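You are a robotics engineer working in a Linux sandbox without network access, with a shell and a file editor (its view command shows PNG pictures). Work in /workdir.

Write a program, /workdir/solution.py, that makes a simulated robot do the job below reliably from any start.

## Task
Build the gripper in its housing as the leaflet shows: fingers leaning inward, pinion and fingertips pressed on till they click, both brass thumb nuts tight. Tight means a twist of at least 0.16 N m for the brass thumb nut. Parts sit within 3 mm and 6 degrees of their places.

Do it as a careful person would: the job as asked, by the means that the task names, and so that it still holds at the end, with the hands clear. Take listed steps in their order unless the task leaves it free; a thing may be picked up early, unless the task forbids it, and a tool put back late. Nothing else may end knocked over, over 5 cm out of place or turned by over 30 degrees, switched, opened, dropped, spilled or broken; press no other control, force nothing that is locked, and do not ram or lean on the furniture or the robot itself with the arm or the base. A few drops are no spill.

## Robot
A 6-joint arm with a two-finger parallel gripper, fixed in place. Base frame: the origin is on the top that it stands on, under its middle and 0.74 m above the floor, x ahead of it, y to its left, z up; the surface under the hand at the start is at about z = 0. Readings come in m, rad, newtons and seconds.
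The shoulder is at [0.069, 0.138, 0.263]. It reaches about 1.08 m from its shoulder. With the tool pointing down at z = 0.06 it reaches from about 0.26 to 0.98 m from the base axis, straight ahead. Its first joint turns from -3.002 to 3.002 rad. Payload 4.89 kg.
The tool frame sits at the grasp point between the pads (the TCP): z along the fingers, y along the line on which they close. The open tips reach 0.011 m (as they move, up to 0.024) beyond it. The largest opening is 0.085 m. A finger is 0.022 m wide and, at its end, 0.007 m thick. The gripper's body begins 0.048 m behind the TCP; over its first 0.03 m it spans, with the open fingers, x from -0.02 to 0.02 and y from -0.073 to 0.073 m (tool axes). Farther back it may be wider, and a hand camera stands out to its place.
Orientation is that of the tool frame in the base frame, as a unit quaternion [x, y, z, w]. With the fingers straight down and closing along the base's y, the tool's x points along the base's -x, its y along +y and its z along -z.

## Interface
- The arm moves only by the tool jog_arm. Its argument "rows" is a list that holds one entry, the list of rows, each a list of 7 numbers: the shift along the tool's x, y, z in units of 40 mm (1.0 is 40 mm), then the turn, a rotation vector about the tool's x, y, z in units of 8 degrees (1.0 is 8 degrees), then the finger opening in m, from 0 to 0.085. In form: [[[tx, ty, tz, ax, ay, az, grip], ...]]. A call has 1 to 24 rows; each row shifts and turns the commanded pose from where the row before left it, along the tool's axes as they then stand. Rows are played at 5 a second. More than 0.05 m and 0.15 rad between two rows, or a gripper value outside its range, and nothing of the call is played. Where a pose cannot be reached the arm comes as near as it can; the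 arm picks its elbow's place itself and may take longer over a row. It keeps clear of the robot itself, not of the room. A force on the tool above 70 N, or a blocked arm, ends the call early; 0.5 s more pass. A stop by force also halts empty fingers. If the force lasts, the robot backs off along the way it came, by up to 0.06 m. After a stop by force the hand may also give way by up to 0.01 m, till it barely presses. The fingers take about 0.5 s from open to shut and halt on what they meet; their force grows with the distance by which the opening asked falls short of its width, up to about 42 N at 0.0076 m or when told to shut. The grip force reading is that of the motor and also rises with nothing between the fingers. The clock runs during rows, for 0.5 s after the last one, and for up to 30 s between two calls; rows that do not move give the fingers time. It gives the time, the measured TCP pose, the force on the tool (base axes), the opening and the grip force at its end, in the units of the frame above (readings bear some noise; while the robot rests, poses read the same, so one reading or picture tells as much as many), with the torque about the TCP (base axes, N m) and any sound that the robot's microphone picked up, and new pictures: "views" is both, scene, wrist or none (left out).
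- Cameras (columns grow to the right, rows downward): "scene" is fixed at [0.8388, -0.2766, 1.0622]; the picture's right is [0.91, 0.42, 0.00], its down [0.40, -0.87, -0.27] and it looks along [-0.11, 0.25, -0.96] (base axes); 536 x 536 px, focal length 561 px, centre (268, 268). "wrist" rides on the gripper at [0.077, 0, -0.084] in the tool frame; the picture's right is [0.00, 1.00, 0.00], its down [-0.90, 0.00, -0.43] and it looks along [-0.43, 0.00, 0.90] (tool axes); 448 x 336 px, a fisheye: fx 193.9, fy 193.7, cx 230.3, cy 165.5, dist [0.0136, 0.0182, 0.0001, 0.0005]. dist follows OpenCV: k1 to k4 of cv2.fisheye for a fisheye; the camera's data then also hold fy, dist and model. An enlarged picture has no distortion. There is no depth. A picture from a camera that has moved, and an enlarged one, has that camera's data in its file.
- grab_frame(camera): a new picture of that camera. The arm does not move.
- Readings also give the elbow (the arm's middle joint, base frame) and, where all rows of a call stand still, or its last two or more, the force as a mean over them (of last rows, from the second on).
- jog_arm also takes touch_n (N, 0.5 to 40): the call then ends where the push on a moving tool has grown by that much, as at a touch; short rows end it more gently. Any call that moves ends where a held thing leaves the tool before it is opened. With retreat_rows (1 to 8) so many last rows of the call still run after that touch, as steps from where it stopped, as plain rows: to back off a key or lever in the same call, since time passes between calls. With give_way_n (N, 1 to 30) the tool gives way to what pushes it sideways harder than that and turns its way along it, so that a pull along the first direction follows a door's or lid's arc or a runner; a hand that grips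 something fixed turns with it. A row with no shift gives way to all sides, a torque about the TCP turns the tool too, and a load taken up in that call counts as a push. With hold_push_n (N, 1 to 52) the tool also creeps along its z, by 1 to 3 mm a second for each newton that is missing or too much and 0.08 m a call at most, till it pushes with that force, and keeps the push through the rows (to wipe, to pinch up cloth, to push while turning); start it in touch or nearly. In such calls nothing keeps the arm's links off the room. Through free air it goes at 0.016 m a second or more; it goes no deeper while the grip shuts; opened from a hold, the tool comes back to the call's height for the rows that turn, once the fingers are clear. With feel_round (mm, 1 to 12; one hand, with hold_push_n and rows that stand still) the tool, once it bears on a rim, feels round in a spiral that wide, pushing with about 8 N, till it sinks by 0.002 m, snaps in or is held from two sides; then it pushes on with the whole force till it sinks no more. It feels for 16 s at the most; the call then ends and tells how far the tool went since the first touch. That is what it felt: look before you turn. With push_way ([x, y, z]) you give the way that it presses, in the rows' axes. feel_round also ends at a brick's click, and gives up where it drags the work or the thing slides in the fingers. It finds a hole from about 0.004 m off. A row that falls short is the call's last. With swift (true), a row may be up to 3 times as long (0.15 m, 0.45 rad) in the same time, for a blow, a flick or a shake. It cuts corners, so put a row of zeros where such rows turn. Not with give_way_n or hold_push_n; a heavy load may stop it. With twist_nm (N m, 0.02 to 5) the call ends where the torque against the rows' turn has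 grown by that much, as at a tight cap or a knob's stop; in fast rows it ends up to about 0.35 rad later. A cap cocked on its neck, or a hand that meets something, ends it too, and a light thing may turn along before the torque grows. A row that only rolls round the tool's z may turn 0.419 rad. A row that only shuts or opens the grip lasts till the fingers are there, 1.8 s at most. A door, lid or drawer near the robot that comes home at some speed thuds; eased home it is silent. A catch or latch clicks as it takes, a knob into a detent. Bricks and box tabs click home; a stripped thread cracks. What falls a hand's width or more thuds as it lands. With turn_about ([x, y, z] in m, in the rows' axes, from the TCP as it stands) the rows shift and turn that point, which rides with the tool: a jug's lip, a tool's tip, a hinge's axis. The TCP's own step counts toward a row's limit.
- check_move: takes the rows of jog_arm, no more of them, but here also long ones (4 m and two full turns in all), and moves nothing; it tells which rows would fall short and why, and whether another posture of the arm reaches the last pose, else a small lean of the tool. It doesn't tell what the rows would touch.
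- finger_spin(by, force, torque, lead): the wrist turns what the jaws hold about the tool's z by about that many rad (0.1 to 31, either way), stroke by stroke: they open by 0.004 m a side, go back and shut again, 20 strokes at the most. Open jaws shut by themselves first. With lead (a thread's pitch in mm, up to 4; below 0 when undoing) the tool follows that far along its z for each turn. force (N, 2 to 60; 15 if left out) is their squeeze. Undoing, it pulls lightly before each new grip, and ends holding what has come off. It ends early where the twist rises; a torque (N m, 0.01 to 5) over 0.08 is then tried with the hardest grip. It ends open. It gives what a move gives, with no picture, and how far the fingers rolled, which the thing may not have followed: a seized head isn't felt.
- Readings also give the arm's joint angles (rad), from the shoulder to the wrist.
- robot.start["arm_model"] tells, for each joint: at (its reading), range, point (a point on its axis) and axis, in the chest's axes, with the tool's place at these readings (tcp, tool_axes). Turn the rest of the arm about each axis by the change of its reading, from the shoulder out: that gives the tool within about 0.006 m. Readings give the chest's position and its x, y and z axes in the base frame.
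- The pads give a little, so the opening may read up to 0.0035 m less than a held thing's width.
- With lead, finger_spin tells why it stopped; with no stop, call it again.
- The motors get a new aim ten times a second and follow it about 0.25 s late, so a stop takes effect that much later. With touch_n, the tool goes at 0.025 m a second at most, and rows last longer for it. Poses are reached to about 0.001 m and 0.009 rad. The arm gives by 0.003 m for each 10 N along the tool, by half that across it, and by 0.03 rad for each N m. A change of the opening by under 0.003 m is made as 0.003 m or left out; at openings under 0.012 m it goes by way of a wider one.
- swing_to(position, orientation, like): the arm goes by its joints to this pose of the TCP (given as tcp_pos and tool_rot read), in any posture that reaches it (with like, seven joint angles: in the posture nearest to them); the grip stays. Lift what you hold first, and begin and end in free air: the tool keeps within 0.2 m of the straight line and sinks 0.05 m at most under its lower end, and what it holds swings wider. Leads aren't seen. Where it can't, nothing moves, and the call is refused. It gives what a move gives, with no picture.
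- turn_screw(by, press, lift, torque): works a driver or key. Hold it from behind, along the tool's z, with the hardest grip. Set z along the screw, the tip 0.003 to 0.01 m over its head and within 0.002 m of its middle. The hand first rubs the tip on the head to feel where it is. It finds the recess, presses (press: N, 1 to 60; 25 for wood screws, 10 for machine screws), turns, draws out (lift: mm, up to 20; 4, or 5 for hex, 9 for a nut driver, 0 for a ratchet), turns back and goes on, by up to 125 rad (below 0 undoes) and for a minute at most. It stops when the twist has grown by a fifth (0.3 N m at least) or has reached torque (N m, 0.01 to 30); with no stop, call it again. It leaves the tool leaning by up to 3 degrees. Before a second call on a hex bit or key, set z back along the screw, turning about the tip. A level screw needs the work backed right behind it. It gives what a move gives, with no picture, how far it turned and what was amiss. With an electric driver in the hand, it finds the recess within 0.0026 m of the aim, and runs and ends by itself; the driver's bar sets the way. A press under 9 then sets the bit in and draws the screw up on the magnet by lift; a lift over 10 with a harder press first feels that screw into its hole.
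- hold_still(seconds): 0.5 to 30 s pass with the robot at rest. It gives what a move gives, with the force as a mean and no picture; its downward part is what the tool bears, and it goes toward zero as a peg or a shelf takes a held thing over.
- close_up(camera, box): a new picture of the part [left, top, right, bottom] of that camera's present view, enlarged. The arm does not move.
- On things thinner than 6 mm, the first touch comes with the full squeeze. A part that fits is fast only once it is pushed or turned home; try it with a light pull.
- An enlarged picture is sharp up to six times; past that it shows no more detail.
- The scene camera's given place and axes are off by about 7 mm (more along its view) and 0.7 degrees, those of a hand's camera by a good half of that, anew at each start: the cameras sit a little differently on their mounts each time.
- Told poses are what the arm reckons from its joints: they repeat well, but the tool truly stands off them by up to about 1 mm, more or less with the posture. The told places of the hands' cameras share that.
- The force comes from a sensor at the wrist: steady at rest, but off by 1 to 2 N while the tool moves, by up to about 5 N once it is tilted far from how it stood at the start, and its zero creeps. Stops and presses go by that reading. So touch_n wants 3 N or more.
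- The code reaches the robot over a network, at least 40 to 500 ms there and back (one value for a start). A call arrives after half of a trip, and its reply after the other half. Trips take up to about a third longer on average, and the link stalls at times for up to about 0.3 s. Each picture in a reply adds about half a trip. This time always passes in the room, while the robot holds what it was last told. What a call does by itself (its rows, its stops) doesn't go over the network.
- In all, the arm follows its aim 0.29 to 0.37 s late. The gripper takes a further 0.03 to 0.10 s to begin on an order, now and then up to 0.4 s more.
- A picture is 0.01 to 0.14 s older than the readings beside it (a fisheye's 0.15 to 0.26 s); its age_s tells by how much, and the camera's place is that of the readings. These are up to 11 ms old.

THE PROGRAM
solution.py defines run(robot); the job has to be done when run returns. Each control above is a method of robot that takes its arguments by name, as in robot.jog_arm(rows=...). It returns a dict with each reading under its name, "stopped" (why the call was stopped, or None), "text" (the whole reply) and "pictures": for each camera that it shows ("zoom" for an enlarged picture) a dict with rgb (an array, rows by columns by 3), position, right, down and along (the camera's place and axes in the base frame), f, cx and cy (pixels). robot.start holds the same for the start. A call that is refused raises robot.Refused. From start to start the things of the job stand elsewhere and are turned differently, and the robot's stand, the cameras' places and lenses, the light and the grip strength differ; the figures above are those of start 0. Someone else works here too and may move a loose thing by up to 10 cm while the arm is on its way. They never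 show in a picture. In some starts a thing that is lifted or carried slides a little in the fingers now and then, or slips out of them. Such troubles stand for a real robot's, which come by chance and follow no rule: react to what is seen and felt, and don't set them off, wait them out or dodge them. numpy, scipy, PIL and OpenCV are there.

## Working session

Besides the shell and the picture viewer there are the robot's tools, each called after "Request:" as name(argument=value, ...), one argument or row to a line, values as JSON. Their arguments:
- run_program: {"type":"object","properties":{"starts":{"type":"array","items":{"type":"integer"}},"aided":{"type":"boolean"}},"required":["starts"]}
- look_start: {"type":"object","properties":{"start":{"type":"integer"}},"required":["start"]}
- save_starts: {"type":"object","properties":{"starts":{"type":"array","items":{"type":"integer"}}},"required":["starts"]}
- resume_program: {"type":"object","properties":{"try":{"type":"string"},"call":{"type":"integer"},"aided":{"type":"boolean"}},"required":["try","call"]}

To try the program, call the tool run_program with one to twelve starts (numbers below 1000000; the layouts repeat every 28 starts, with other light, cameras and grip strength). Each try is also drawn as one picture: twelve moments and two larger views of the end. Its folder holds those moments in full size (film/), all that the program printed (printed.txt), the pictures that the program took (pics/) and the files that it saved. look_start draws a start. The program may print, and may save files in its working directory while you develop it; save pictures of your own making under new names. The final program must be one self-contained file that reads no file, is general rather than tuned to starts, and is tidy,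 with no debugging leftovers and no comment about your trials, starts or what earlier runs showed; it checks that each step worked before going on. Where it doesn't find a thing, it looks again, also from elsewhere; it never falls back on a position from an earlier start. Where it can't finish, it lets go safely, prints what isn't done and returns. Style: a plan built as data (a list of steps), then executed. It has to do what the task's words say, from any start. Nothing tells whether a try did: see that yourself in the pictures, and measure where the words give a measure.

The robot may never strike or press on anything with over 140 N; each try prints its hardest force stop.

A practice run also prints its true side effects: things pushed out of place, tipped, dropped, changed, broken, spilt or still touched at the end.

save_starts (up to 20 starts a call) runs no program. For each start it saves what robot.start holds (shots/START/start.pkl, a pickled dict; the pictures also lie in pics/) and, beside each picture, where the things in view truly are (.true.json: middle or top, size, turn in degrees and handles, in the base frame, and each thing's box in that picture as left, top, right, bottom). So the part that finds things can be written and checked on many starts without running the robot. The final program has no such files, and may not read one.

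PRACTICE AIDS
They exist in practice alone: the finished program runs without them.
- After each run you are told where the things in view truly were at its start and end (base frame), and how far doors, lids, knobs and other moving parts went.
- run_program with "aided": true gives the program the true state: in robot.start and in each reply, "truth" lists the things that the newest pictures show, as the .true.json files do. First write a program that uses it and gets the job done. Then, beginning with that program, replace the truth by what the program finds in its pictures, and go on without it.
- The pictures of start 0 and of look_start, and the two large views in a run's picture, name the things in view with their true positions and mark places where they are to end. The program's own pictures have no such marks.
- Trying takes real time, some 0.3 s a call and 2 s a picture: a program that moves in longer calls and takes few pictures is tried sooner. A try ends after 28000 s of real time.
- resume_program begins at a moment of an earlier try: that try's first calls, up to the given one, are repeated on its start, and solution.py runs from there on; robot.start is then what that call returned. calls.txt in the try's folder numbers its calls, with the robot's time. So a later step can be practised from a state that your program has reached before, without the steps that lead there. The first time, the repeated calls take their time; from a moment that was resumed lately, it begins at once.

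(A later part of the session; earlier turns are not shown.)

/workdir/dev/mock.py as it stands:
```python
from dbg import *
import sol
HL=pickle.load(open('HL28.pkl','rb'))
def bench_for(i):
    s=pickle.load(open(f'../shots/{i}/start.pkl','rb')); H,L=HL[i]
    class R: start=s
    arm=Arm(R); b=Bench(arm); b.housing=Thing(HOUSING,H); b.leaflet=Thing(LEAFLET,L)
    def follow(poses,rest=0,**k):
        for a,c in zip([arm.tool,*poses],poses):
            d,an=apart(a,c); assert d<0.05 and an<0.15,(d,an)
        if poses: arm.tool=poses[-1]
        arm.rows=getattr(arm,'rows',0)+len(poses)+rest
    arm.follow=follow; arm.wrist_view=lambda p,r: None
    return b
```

```bash
cd /workdir && cat src/30_vision.py; cat dev/t8.py dev/log.py dev/ed.py resume.py
```

```text
# ---------------------------------------------------------------- pictures

def camera_pose(picture):
    pose = axes_frame(picture["right"], picture["down"], picture["along"], picture["position"])
    return frame(pose[:3, 3], turn_of(pose))


def hidden(eye, points, bodies):
    """Which points lie behind one of the bodies (shape, pose)."""
    behind = np.zeros(len(points), bool)
    for shape, pose in bodies:
        back = inv(pose)
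        behind |= shape.hides(apply(back, eye), apply(back, points), 0.5 * MM)
    return behind


class View:
    """An undistorted picture, its camera, and the bodies (shape, pose) that may be in the way."""

    def __init__(self, rgb, camera, focal, centre, blockers=()):
        self.rgb, self.camera, self.focal = rgb, camera, focal
        self.centre = np.array(centre, float) - 0.5
        self.eye = camera[:3, 3]
        self.blockers = list(blockers)
        self.smooth = cv2.GaussianBlur(rgb.astype(np.float32), (0, 0), 0.8)

    def pixels(self, points):
        local = (points - self.eye) @ self.camera[:3, :3]
        return self.centre + self.focal * local[..., :2] / np.maximum(local[..., 2:], 1e-3)

    def point_at(self, pixel, height):
        """The point at this height that the pixel shows."""
        ray = self.camera[:3, :3] @ [*(pixel - self.centre), self.focal]
        return self.eye + ray * (height - self.eye[2]) / min(ray[2], -1e-3)

    def pixel_size(self, point):
        return (point - self.eye) @ self.camera[:3, 2] / self.focal

    def shows(self, points):
        """Which points are in the picture and not behind a blocker."""
        pixels = self.pixels(points)
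        shown = ((pixels > 3) & (pixels < np.array(self.rgb.shape[1::-1]) - 4)).all(1)
        return shown & ~hidden(self.eye, points, self.blockers)

    def among(self, bodies):
        """The same picture, with more bodies that may be in the way."""
        view = copy(self)
        view.blockers = self.blockers + bodies
        return view

    def moved(self, shift):
        """The same picture, as if taken from a camera that is moved so."""
        return View(self.rgb, shift @ self.camera, self.focal, self.centre + 0.5, self.blockers)

    def outline(self, shape, pose, chosen):
        """The pixels of these edge points, and the edges' normals there."""
        pixels = self.pixels(apply(pose, shape.points[chosen]))
        ahead = self.pixels(apply(pose, shape.points[chosen] + 0.1 * MM * shape.along[chosen]))
        return pixels, unit(ahead - pixels)[:, ::-1] * (1, -1)

    def read(self, pixels, image=None):
        pixels = np.asarray(pixels, np.float32).reshape(len(pixels), -1, 2)
        return cv2.remap(self.smooth if image is None else image, pixels, None,
                         cv2.INTER_LINEAR, borderMode=cv2.BORDER_REPLICATE)

    def find_edges(self, pixels, normals, reach):
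        """How far along each normal the likeliest edge lies, and a weight for it."""
        steps = np.arange(-np.ceil(reach) - 2, np.ceil(reach) + 3)
        lines = pixels[:, None] + normals[:, None] * steps[:, None]
        along = normals[:, None, ::-1] * (1, -1)
        profile = sum(self.read(lines + along * side) for side in (-1.5, 0, 1.5)) / 3
        slope = norm(profile[:, 2:] - profile[:, :-2], axis=2) / 2
        before, here, after = slope[:, :-2], slope[:, 1:-1], slope[:, 2:]
        steps = steps[2:-2]
        merit = (here >= before) * (here >= after) * np.sqrt(here) * np.exp(-(steps / reach) ** 2)
        best = np.arange(len(pixels)), merit.argmax(1)
        curve = np.minimum(before[best] - 2 * here[best] + after[best], -1e-6)
        offsets = steps[best[1]] + np.clip((before[best] - after[best]) / (2 * curve), -0.5, 0.5)
        return offsets, (merit[best] > 0) * np.clip((here[best] - 1.5) / 6, 0, 1)

    @cached_property
    def grain(self):
        """The edges' directions as complex numbers of doubled angle, up to 1 in size."""
        dx, dy = (cv2.Sobel(self.smooth, -1, *order, scale=1 / 8) for order in ((1, 0), (0, 1)))
        xx, xy, yy = (cv2.GaussianBlur((a * b).sum(2), (0, 0), 1)
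                      for a, b in ((dx, dx), (dx, dy), (dy, dy)))
        return (xx - yy + 2j * xy) / (xx + yy + 4 * np.median(xx + yy) + 25)

    def overhead(self, point, half_width, step):
        """The surroundings of a point, as if the camera looked straight down."""
        size = 2 * int(half_width / step) + 1
        focal = (self.eye[2] - point[2]) / step
        camera = axes_frame(EX, -EY, -EZ, self.eye)
        grid = np.mgrid[:size, :size].transpose(2, 1, 0) - size // 2
        places = point + step * grid @ np.array([EX, -EY])
        blur = 0.4 * step / self.pixel_size(point)
        rgb = self.read(self.pixels(places), cv2.GaussianBlur(self.rgb, (0, 0), blur))
        return View(rgb, camera, focal, size / 2 - (point - self.eye)[:2] * (1, -1) / step)

    @cached_property
    def colours(self):
        """For each colour of the parts, which pixels may be of it."""
        hue, depth, light = cv2.cvtColor(self.smooth, cv2.COLOR_RGB2HSV).transpose(2, 0, 1)
        hue = (hue + 20) % 360 - 20
        ground = np.percentile(light, 70)
        vivid = (depth > 0.4) & (light > 25)
        yellow = ((depth > 0.3) | ((depth > 0.1) & (light > 235))) & (light > 25) & (hue > 31) & (hue < 70)
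        glare = light > max(235, (ground + 255) / 2)
        return {"orange": vivid & (hue > 9) & (hue < 31),
                "yellow": yellow,
                "brass": yellow | glare,
                "teal": vivid & (hue > 150) & (hue < 195),
                "dark": ((light < 0.65 * ground) & (depth < 0.55)) | (vivid & (hue < 9)),
                "grey": (depth < 0.33) & (light > 0.3 * ground)}

    def cover_mask(self, bodies, margin):
        """The pixels that the bodies cover, grown by so many pixels."""
        mask = np.zeros(self.rgb.shape[:2], np.uint8)
        for shape, pose in bodies:
            for piece in shape.pieces:
                pixels = np.clip(self.pixels(apply(pose, piece)), -5000, 5000)
                cv2.fillConvexPoly(mask, cv2.convexHull(pixels.round().astype(np.int32)), 1)
        return cv2.dilate(mask, np.ones((2 * margin + 1,) * 2, np.uint8)) > 0


def edges_in(view, shape, pose):
    chosen = shape.edges_seen(apply(inv(pose), view.eye))
    return chosen[view.shows(apply(pose, shape.points[chosen]))]


def fit_edges(shape, views, place, spread, reach, rounds=8):
    """Find the numbers x for which the shape at place(x, view) lies on the views' edges.

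    Each number is expected within its spread of zero; reach is how far off
    the edges may be at first.
    """
    spread = np.array(spread, float)
    x = np.zeros(len(spread))
    for reach in np.geomspace(reach, 0.4 * MM, rounds):
        slopes, misses, weights, scales = [], [], [], []
        for view in views:
            pose = place(x * spread, view)
            chosen = edges_in(view, shape, pose)
            if len(chosen) < 10:
                continue
            pixels, normals = view.outline(shape, pose, chosen)
            span = max(2.0, reach / view.pixel_size(apply(pose, shape.middle)))
            miss, weight = view.find_edges(pixels, normals, span)
            moved = [view.pixels(apply(place((x + 0.01 * step) * spread, view), shape.points[chosen]))
                     for step in np.eye(len(x))]
            slopes.append(((np.array(moved) - pixels) * normals).sum(2).T / 0.01)
            misses.append(miss)
            weights.append(0.2 * weight)
            scales.append(np.full(len(miss), span / 3))
        if not slopes:
            break
        slope, miss, weight, scale = map(np.concatenate, (slopes, misses, weights, scales))
        change = np.zeros(len(x))
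        for _ in range(5):
            trusted = slope.T * weight / (1 + ((slope @ change - miss) / scale) ** 2) ** 2
            change = np.linalg.solve(trusted @ slope + np.eye(len(x)), trusted @ miss - x)
        x += change
    return x * spread


def fit_pose(shape, views, pose, spread, reach, axes=np.eye(4), swell=0.1 * MM):
    """The pose, refined; the spread holds three shifts and three turns in the given axes.

    The shape may seem larger or smaller by about the swell, so that its size tells little of its distance.
    """
    pivot, basis = apply(pose, shape.middle), axes[:3, :3]

    def place(x, _):
        grown = frame(-x[6] * shape.middle) @ np.diag([1 + x[6]] * 3 + [1])
        return nudged(pose, pivot, np.r_[basis @ x[:3], basis @ x[3:6]]) @ grown

    x = fit_edges(shape, views, place, (*spread, swell / shape.radius), reach)
    return place(np.r_[x[:6], 0], None)


def counter_grain(pixels, normals, blur):
    """The conjugate of the grain that these edges would give in a picture with this much blur."""
    tree = KDTree(pixels)
    pairs = tree.sparse_distance_matrix(tree, 2.5 * blur, output_type="ndarray")
    weights = np.exp(-0.5 * (pairs["v"] / blur) ** 2)
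    sums = np.zeros(len(pixels), np.complex64)
    np.add.at(sums, pairs["i"], (weights * (normals @ (1, -1j))[pairs["j"]] ** 2).astype(np.complex64))
    return sums / np.bincount(pairs["i"], weights).astype(np.float32)


def support(view, shape, pose):
    """The share of a shape's edges that the picture bears out."""
    facing = shape.edges_seen(apply(inv(pose), view.eye), 900)
    chosen = facing[view.shows(apply(pose, shape.points[facing]))]
    if len(chosen) < 20:
        return 0.0
    pixels, normals = view.outline(shape, pose, chosen)
    slack = max(0.8, 0.3 * MM / view.pixel_size(apply(pose, shape.middle)))
    miss, weight = view.find_edges(pixels, normals, 2 * slack)
    columns, rows = pixels.round().astype(int).T
    wanted = counter_grain(pixels, normals, 1.6)
    aligned = (abs(np.angle(view.grain[rows, columns] * wanted)) < 50 * DEG) | (abs(wanted) < 0.3)
    on_edge = (abs(miss) < slack) & (weight > 0) & aligned
    return on_edge.mean() * min(1.0, len(chosen) / len(facing) / 0.4)


def likeness(view, kind, pose):
    """How well edges and colours bear out a part on the table, from 0 to 1."""
    skin = kind.shape.skin_seen(apply(inv(pose), view.eye))
    skin = skin[view.shows(apply(pose, skin))]
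    columns, rows = view.pixels(apply(pose, skin)).round().astype(int).T
    coloured = view.colours[kind.colour][rows, columns].sum() / max(1, len(rows))
    top = view.colours["brass"][rows, columns][skin[:, 2] > kind.brass_top * MM]
    share = min(1.0, coloured / 0.7) * (0.6 if top.size and not top.any() else 1)
    if kind.colour in ("orange", "teal"):   # nothing else near the part is likely to be of its colour
        margin = int(1.5 * MM / view.pixel_size(pose[:3, 3])) + 1
        fringe = view.cover_mask([(kind.shape, pose)], 2 * margin) & ~view.cover_mask([(kind.shape, pose)], margin)
        share *= max(0.6, 1 - 1.5 * (view.colours[kind.colour] & fringe).sum() / max(1, fringe.sum()))
    return share * support(view, kind.shape, pose)


ON_TABLE = (10 * MM, 10 * MM, 0.05 * MM, 1e-5, 1e-5, 10 * DEG)


def guesses_for(view, kind, rest, near, radius, sweep):
    """The poses of this rest, within the radius of a point, that go best with the picture's grain."""
    shape = kind.shape
    step = (shape.radius + 0.022) / 65
    shifts = int(radius / step) + 1
    middle = near + apply(rest, shape.middle)[2] * EZ
    slant = norm(middle - view.eye) / (view.eye[2] - middle[2])
    top = view.overhead(middle, radius + 1.15 * slant * shape.radius + 3 * step, step)
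    windows = np.lib.stride_tricks.sliding_window_view(top.grain.astype(np.complex64), (2 * shifts + 1,) * 2)
    fold = kind.fold if abs(rest[2, 2]) > 0.99 else 1
    half = min(sweep, np.pi / fold)
    found = []
    for yaw in np.linspace(-half, half, int(half * shape.radius / step / 1.25) + 2)[:-1]:
        pose = frame(near, yaw * EZ) @ rest
        chosen = shape.edges_seen(apply(inv(pose), view.eye), 170 + 30 * fold)
        pixels, normals = top.outline(shape, pose, chosen)
        columns, rows = np.clip(pixels.round().astype(int) - shifts, 0, len(windows) - 1).T
        wanted = counter_grain(pixels, normals, 1.6 * max(1, view.pixel_size(middle) / step))
        scores = np.tensordot(wanted, windows[rows, columns], 1).real / abs(wanted).sum()
        row, column = np.unravel_index(scores.argmax(), scores.shape)
        found.append((scores.max(), frame((step * (column - shifts), step * (shifts - row), 0)) @ pose))
    least = max(0.12, 0.75 * max(score for score, _ in found))
    peaks = [(score, pose) for i, (score, pose) in enumerate(found)
             if score >= max(least, found[i - 1][0], found[(i + 1) % len(found)][0])]
    peaks.sort(key=lambda peak: -peak[0])
    return [fit_pose(shape, [view], pose, ON_TABLE, 2.5 * step) for _, pose in peaks[:4]]


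def match(view, kind, near, radius, rests, sweep=np.pi, thorough=False):
    """The likeliest part of this kind on the table within the radius of a point; odd rests count for less."""
    def judged(pose):
        usual = any(kind.lies_like(pose, rest) for rest in kind.rests[:kind.usual])
        return Thing(kind, pose, likeness(view, kind, pose) * (1 if usual else 0.9))

    def merit(thing):   # a pose that accounts for more edges is the likelier one
        return thing.support * len(edges_in(view, kind.shape, thing.pose)) ** 0.2

    things = [judged(pose) for rest in rests for pose in guesses_for(view, kind, rest, near, radius, sweep)]
    if thorough:
        rivals = sorted(things, key=merit)[-4:]
        things += [judged(fit_pose(kind.shape, [view], frame((x, y, 0)) @ rival.pose, ON_TABLE, MM))
                   for rival in rivals for x, y in product((-1.2 * MM, 0, 1.2 * MM), repeat=2)]
    return max(things, key=merit, default=Thing(kind, frame(near), 0.0))


def clusters(evidence, width, least, most=12):
    """The pixels round which the evidence is thickest, in windows of this width."""
    evidence = evidence.astype(np.float32)
    width = max(3, int(width))
    for _ in range(most):
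        density = cv2.blur(evidence, (width, width), borderType=cv2.BORDER_CONSTANT)
        if density.max() < least:
            return
        row, column = np.unravel_index(density.argmax(), density.shape)
        top, left = max(0, row - width // 2), max(0, column - width // 2)
        window = evidence[top:row + width // 2 + 1, left:column + width // 2 + 1]
        yield np.argwhere(window).mean(0)[::-1] + (left, top)
        window[:] = 0


def spots_for(view, kind, table):
    """Points on the table that may hold such a part: its colour, near edges of several directions."""
    scale = view.pixel_size(view.point_at(view.centre, table))
    window = (int(0.016 / scale) | 1,) * 2
    free = ~view.cover_mask(view.blockers, 4)
    grain = view.grain * (abs(view.grain) > 0.35) * free
    channels = cv2.blur(np.dstack([abs(grain), grain.real, grain.imag]), window)
    busy = (channels[..., 0] - norm(channels[..., 1:], axis=2) > 0.06).astype(np.uint8)
    evidence = view.colours[kind.colour] & free & (cv2.dilate(busy, np.ones(window)) > 0)
    height = kind.shape.middle[2]
    for pixel in clusters(evidence, 2 * kind.shape.radius / scale, 0.08):
        yield view.point_at(pixel, table + height) - height * EZ


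def find_housing(view):
    """The likeliest housing among the dark things on a light ground."""
    width = 0.11 / view.pixel_size(view.point_at(view.centre, 0))
    light = view.smooth.max(2)
    ground = cv2.morphologyEx(light, cv2.MORPH_CLOSE, np.ones((int(width),) * 2, np.uint8))
    spots = (view.point_at(pixel, 0.06) * (1, 1, 0) for pixel in clusters(light < 0.65 * ground, width, 0.3, 6))
    return max((match(view, HOUSING, spot, 0.04, HOUSING.rests[:1]) for spot in spots),
               key=lambda thing: thing.support, default=Thing(HOUSING, frame(), 0.0))


def find_leaflet(view, housing):
    """The likeliest leaflet behind a housing in this pose."""
    facing = spin(turn_of(housing)[2]) @ LEAFLET.rests[0]
    return match(view, LEAFLET, apply(housing, (0, 0.24, 0)), 0.1, [facing], 25 * DEG)


def fit_housing_and_mount(views, housing):
    """The housing's pose and the error of the camera's mount, from pictures taken all round it."""
    pivot = apply(housing, HOUSING.shape.middle)

    def place(x, view):
        return view.camera @ inv(frame(x[6:9], x[9:])) @ inv(view.camera) @ nudged(housing, pivot, x[:6])

    spread = (5 * MM, 5 * MM, 0.3 * MM, 0.03 * DEG, 0.03 * DEG, 2 * DEG, *[4 * MM] * 3, *[0.5 * DEG] * 3)
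    x = fit_edges(HOUSING.shape, views, place, spread, 8 * MM, 14)
    if np.median([support(view, HOUSING.shape, place(x, view)) for view in views]) < 0.4:
        raise Trouble("the pictures of the housing do not agree")
    return nudged(housing, pivot, x[:6]), frame(x[6:9], x[9:])


from mock import *
off=int(sys.argv[1])
for i in [int(a) for a in sys.argv[2:]] or range(28):
    b=bench_for(i); H=b.housing.pose; t=time.time()
    b.loose=[true_thing(x,off if x['name']=='fingertip' else 0) for x in truth(i) if x['name'] in NAME and x['name']!='roller']
    for th in b.loose: th.pose[2,3]+=H[2,3]
    out=[]
    for n,st in enumerate(PLAN):
        kind=st.kind; seat=H@frame(np.array(st.at)*MM,st.yaw*DEG*EZ)
        c=[x for x in b.loose if x.kind is kind]
        if not c: out.append(kind.name[-3:]+'?'); continue
        th=c[0]; room=b.room(th); s=kind.name[-3:]
        for k in range(4):
            try: g,p=next_move(th,seat,room)
            except Trouble as e: s+='FAIL'; break
            gap=min(room.gap_to(hand_solid(round(g.wide/MM)),raised(g.tool_for(th.pose),h),.06) for h in (0,.025,.05))/MM
            if gap<5: s+='[%.1f]'%gap
            if p is None: s+='(%d)'%(g.width*1000); break
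            s+='>%d/%d'%(round(tilt_of(g.tool_for(th.pose))/DEG),round(tilt_of(g.tool_for(p))/DEG)); th.pose=p
        b.loose.remove(th); b.fitted.append(Thing(kind,seat)); out.append(s)
    print(i,' '.join(out),'%.0fs'%(time.time()-t),flush=True)


# ---- dev logging
import pickle, time, base64
np.set_printoptions(precision=2, suppress=True, linewidth=170)
LOG, CHECK, TAG = [], {}, ['']
ALLK = {k.name: k for k in (*SOUGHT, HOUSING, LEAFLET)}
class Counted:
    def __init__(self, robot, n=0):
        self.r, self.n, self.start, self.Refused, self.t = robot, n, robot.start, robot.Refused, 0
    def __getattr__(self, name):
        def f(**k):
            self.n += 1
            r = getattr(self.r, name)(**k)
            self.t = r.get('time_s', self.t); self.last = r
            if name not in ('jog_arm', 'close_up', 'grab_frame') or r['stopped'] or r.get('heard') or 'hold_push_n' in k or VERBOSE[0]:
                extra = {a: b for a, b in r.items() if a not in ('stopped', 'text', 'pictures', 'time_s', 'tcp_pos', 'tool_rot', 'force', 'torque', 'finger_gap', 'grasp_force', 'joint angles', 'elbow', 'chest position', 'chest axes', 'truth') and not a.startswith(('joints allow', 'stopped in'))}
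                if name != 'close_up': print(f'   #{self.n} {name}', {a: b for a, b in k.items() if a != 'rows'}, '|', str(r['stopped']).split('; the commanded')[0], '|', extra, 'z %.1f' % (r['tcp_pos'][2] * 1000), 'F', r['force'], 'gap %.1f' % (r['finger_gap'] * 1000))
            return r
        return f
VERBOSE = [False]
import builtins, sys as _s, traceback as _tb
def print(*a, **k):
    builtins.print(*a, **k)
    if a and str(a[0]).startswith('Trouble') and _s.exc_info()[0] is not Trouble: builtins.print('BUG', _tb.format_exc()[-700:])
_wv = Arm.wrist_view
def _logged(self, point, radius):
    import sys
    v = _wv(self, point, radius)
    f = sys._getframe(1); tag = f.f_code.co_name + '<' + f.f_back.f_code.co_name.replace('g', '', f.f_back.f_code.co_name == 'g')
    LOG.append(dict(rgb=v.rgb, camera=v.camera, focal=v.focal, centre=v.centre + 0.5, tool=self.tool, gap=self.gap, t=self.robot.t, n=self.robot.n, tag=tag, step=TAG[0]))
    return v
Arm.wrist_view = _logged
def six(p): return np.r_[p[:3, 3] / MM, turn_of(p) / DEG]
def pack(t): return t and (t.kind.name, t.pose, t.support)
def unpack(t): return t and Thing(ALLK[t[0]], t[1], t[2])
def checkpoint(w, name):
    b, a = w.bench, w.arm
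    CHECK[name] = pickle.dumps(dict(n=a.robot.n, housing=pack(b.housing), leaflet=pack(b.leaflet), held=pack(b.held), loose=[pack(t) for t in b.loose],
        seats={k: (s, pack(t)) for k, (s, t) in w.done.items()}, fallen=[k.name for k in b.fallen], grip=w.hand.grip and vars(w.hand.grip),
        arm={k: v for k, v in vars(a).items() if k not in ('robot', 'lens')}, lens={**a.lens, 'rgb': np.zeros((336, 448, 0))}))
    print(f'== {name} call {a.robot.n} t {a.robot.t} cpu {time.process_time():.0f}')
def restore(robot, blob):
    c = pickle.loads(base64.b64decode(blob))
    a = Arm.__new__(Arm); vars(a).update(c['arm']); a.robot = Counted(robot, c['n']); a.lens = c['lens']
    b = Bench(a); w = Builder(b)
    b.housing, b.leaflet, b.held, b.loose = unpack(c['housing']), unpack(c['leaflet']), unpack(c['held']), [unpack(t) for t in c['loose']]
    w.done = {k: (s, unpack(t)) for k, (s, t) in c['seats'].items()}; b.fitted = [t for _, t in w.done.values()]
    b.fallen = {ALLK[k] for k in c['fallen']}; w.hand.grip = c['grip'] and Grip(**c['grip'])
    return w
def dump(**k):
    pickle.dump(dict(views=LOG, check=CHECK, **k), open('log.pkl', 'wb'))
def after(cls, name):
    def deco(f):
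        orig = getattr(cls, name)
        def g(self, *a, **k):
            pre = self.bench.held.pose if name == 'see_held' else None
            r = orig(self, *a, **k)
            try: f(self, r, *a[:f.__code__.co_argcount - 2 - (name == 'see_held')], **({'pre': pre} if name == 'see_held' else {}))
            except Exception as e: print('HOOK', name, repr(e))
            return r
        setattr(cls, name, g)
    return deco
@after(Hand, 'see_held')
def _(self, r, pre):
    h = self.bench.held; LOG[-1].update(kind=h.kind.name, before=pre, after=h.pose)
    if apart(h.pose,pre)[0]>0.8*MM or apart(h.pose,pre)[1]>DEG: print('   SLID', np.r_[(h.pose - pre)[:3, 3] / MM, turn_of(h.pose @ inv(pre)) / DEG], 'q %.2f gap %.1f' % (h.support, self.arm.gap / MM), 'pic', len(LOG) - 1)
@after(Hand, 'take')
def _(self, r, thing, grip, view):
    h = self.bench.held; pass
    print('   took w%.0f tilt %.0f' % (grip.width / MM, tilt_of(self.arm.tool) / DEG), np.r_[(h.pose - grip.hold)[:3, 3] / MM, turn_of(h.pose @ inv(grip.hold)) / DEG], 'q %.2f gap %.1f' % (h.support, self.arm.gap / MM), 'pic', len(LOG) - 1)
@after(Builder, 'line_up')
def _(self, seen, step, seat): print('   lined', six(inv(seen) @ self.hand.carried.pose), 'seen', six(inv(seat) @ seen)[:3], 'pic', len(LOG) - 1)
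@after(Builder, 'enter')
def _(self, seen, step, seat): self.seat = inv(self.leeway(step, self.bench.housing.pose @ frame(np.multiply(step.at, MM), step.yaw * DEG * EZ))) @ seat; print('   entered', six(inv(seen) @ self.hand.carried.pose))
@after(Builder, 'press')
def _(self, r, seen): print('   pressed', r, six(inv(seen) @ self.hand.carried.pose)[:3])
@after(Builder, 'screw')
def _(self, r, seen): print('   screwed', r, '%.1f' % (seen / MM))
@after(Builder, 'measure')
def _(self, r, t): LOG[-1].update(found=pack(t)); print('   measured', six(inv(self.seat) @ t.pose), 'q %.2f' % t.support, 'pic', len(LOG) - 1)
@after(Bench, 'inspect')
def _(self, r, guess):
    t = r[0]; LOG[-1].update(found=pack(t))
    print('   inspect', guess.kind.name, 'q %.2f' % guess.support, '->', t and '%.2f %s up %.2f' % (t.support, (t.middle / MM).round(), t.pose[2, 2]), 'pic', len(LOG) - 1)
def show_loose(b):
    print('loose:', '; '.join('%s %.2f (%.0f %.0f)' % (t.kind.name[-5:], t.support, *t.middle[:2] / MM) for t in b.loose if t.kind is not ROLLER))
@after(Bench, 'calibrate')
def _(self, r): print('housing', six(self.housing.pose), 'mount', six(self.arm.mount_error))
_co = Builder.carry_out
def _carry(self, step):
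    if step.name in self.done: return
    TAG[0] = step.name
    if not CHECK: show_loose(self.bench)
    if step.name not in CHECK: checkpoint(self, step.name)
    return _co(self, step)
Builder.carry_out = _carry
_run, _B = run, Builder
def run(robot):
    import sys, io, traceback
    g = globals(); keep = []; out, buf = sys.stdout, io.StringIO(); sys.stdout = buf
    try:
        if 'BLOB' in g:
            w = restore(robot, BLOB); keep.append(w); w.bench.get_to_know = lambda: None
            g['Arm'], g['Bench'], g['Builder'] = (lambda r: w.arm), (lambda a: w.bench), (lambda b: w)
            _run(robot)
        else:
            g['Builder'] = lambda b: keep.append(_B(b)) or keep[0]
            _run(Counted(robot))
    except Exception: print('CRASH', traceback.format_exc()[-900:])
    finally:
        sys.stdout = out; open('full.txt', 'w').write(buf.getvalue())
        print('\n'.join(l for l in buf.getvalue().split('\n') if not l.startswith(('   ', '==', 'The ', 'loose', 'housing')) or 'SLID' in l)[-1200:], 'done', len(keep[0].done))
        b = keep[0].bench
        dump(H=b.housing and b.housing.pose, L=b.leaflet and b.leaflet.pose, E=b.arm.mount_error)
def sub(f,a,b,n=1):
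    f='/workdir/src/'+[x for x in __import__('os').listdir('/workdir/src') if x.startswith(str(f).zfill(2))][0]
    s=open(f).read(); assert s.count(a)>=1,(f,a); assert n==0 or s.count(a)==1,('many',f,a); open(f,'w').write(s.replace(a,b))
def between(f,a,b,new):
    f='/workdir/src/'+[x for x in __import__('os').listdir('/workdir/src') if x.startswith(str(f).zfill(2))][0]
    s=open(f).read(); i=s.index(a); j=s.index(b,i+1) if b else len(s); open(f,'w').write(s[:i]+new+s[j:])
import sys,pickle,base64
d=pickle.load(open(f'/workdir/runs/{sys.argv[1]}/log.pkl','rb')); c=d['check'][sys.argv[2]]
open('/workdir/dev/blob.py','w').write('BLOB = %r\n'%base64.b64encode(c).decode())
print('resume',sys.argv[1],'call',pickle.loads(c)['n'])
```

```bash
cd /workdir && awk '/^def free_spots/,/^def next_move/' dev/sol.py
```

```text
def free_spots(room, near, radius):
    """A few spots on the table with room round them, in easy reach and near a point."""
    spots = apply(room.housing, STAGES)
    free = np.min([room.tree.query(spots + height * EZ)[0] for height in (0.01, 0.06)], axis=0) - radius
    reach = norm((spots - SHOULDER)[:, :2], axis=1)
    costs = norm(spots - near, axis=1) + 2 * np.maximum(abs(reach - 0.62), 0.12) - 5 * np.minimum(free, 0.07)
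    costs[free < 0.015] = np.inf
    chosen = []
    while len(chosen) < 5 and np.isfinite(costs.min()):
        chosen.append(spots[costs.argmin()])
        costs[norm(spots - chosen[-1], axis=1) < 0.07] = np.inf
    return chosen


def standing_for(kind, grip):
    """The pose at the origin, as near to upright as may be, in which this grip can set a part down."""
    poses = np.array(kind.rests)[:, None] @ kind.twins
    tools = grip.tool_for(poses)
    lowest = (tools[..., 2, :3] @ hand_solid(round(grip.width / MM)).corners.T).min(-1) + tools[..., 2, 3]
    usable = (abs(tools[..., 2, 1]) < 0.1) & (tools[..., 2, 2] < -np.cos(TILTS.max() + 3 * DEG)) & (lowest > 1.4 * MM)
    merit = np.where(usable, poses[..., 2, 2].round(1) - 0.01 * tools[..., 2, 2], -9)
    return poses[np.unravel_index(merit.argmax(), merit.shape)]


def is_handy(thing, seat, room):
    """Whether a part can go from there to its seat or, if it lies, be turned nearer to upright."""
    if thing.upright:
        return direct_grip(thing, seat, room) is not None
    return any(standing_for(thing.kind, grip)[2, 2] > thing.pose[2, 2] + 0.15 for grip in grips_on(thing, room))


def places_for(kind, grip, spots, room):
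    """The poses on these spots in which this grip can set a part down; the easiest come first."""
    standing = standing_for(kind, grip)
    for spot in spots:
        poses = [frame(spot, yaw * EZ) @ standing for yaw in np.arange(0, 360, 20) * DEG]
        tools = [grip.tool_for(pose) for pose in poses]
        costs = [0.1 * roll_of(tool) ** 2 - tool[:3, 2] @ unit((spot - SHOULDER) * (1, 1, 0)) for tool in tools]
        for i in np.argsort(costs):
            if room.clear_down_to(tools[i], [grip.width, grip.wide]) > LEAST_GAP:
                yield poses[i]


def relay(thing, seat, room):
    """A (grip, pose) that takes a part to a better place on the table, upright if it can be; or None."""
    kind = thing.kind
    spots = free_spots(room, thing.middle, kind.shape.radius)

    def cost(grip):
        standing = standing_for(kind, grip)
        steepest = max(tilt_of(grip.tool_for(pose)) for pose in (thing.pose, standing))
        return grip.cost + 2 * steepest - 5 * standing[2, 2] - elbow_room(room, grip.tool_for(thing.pose), grip.wide)

    for grip in sorted(grips_on(thing, room), key=cost):
        for pose in places_for(kind, grip, spots, room):
            if is_handy(Thing(kind, pose), seat, room):
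                return grip, pose
    return None


def next_move(thing, seat, room):
```

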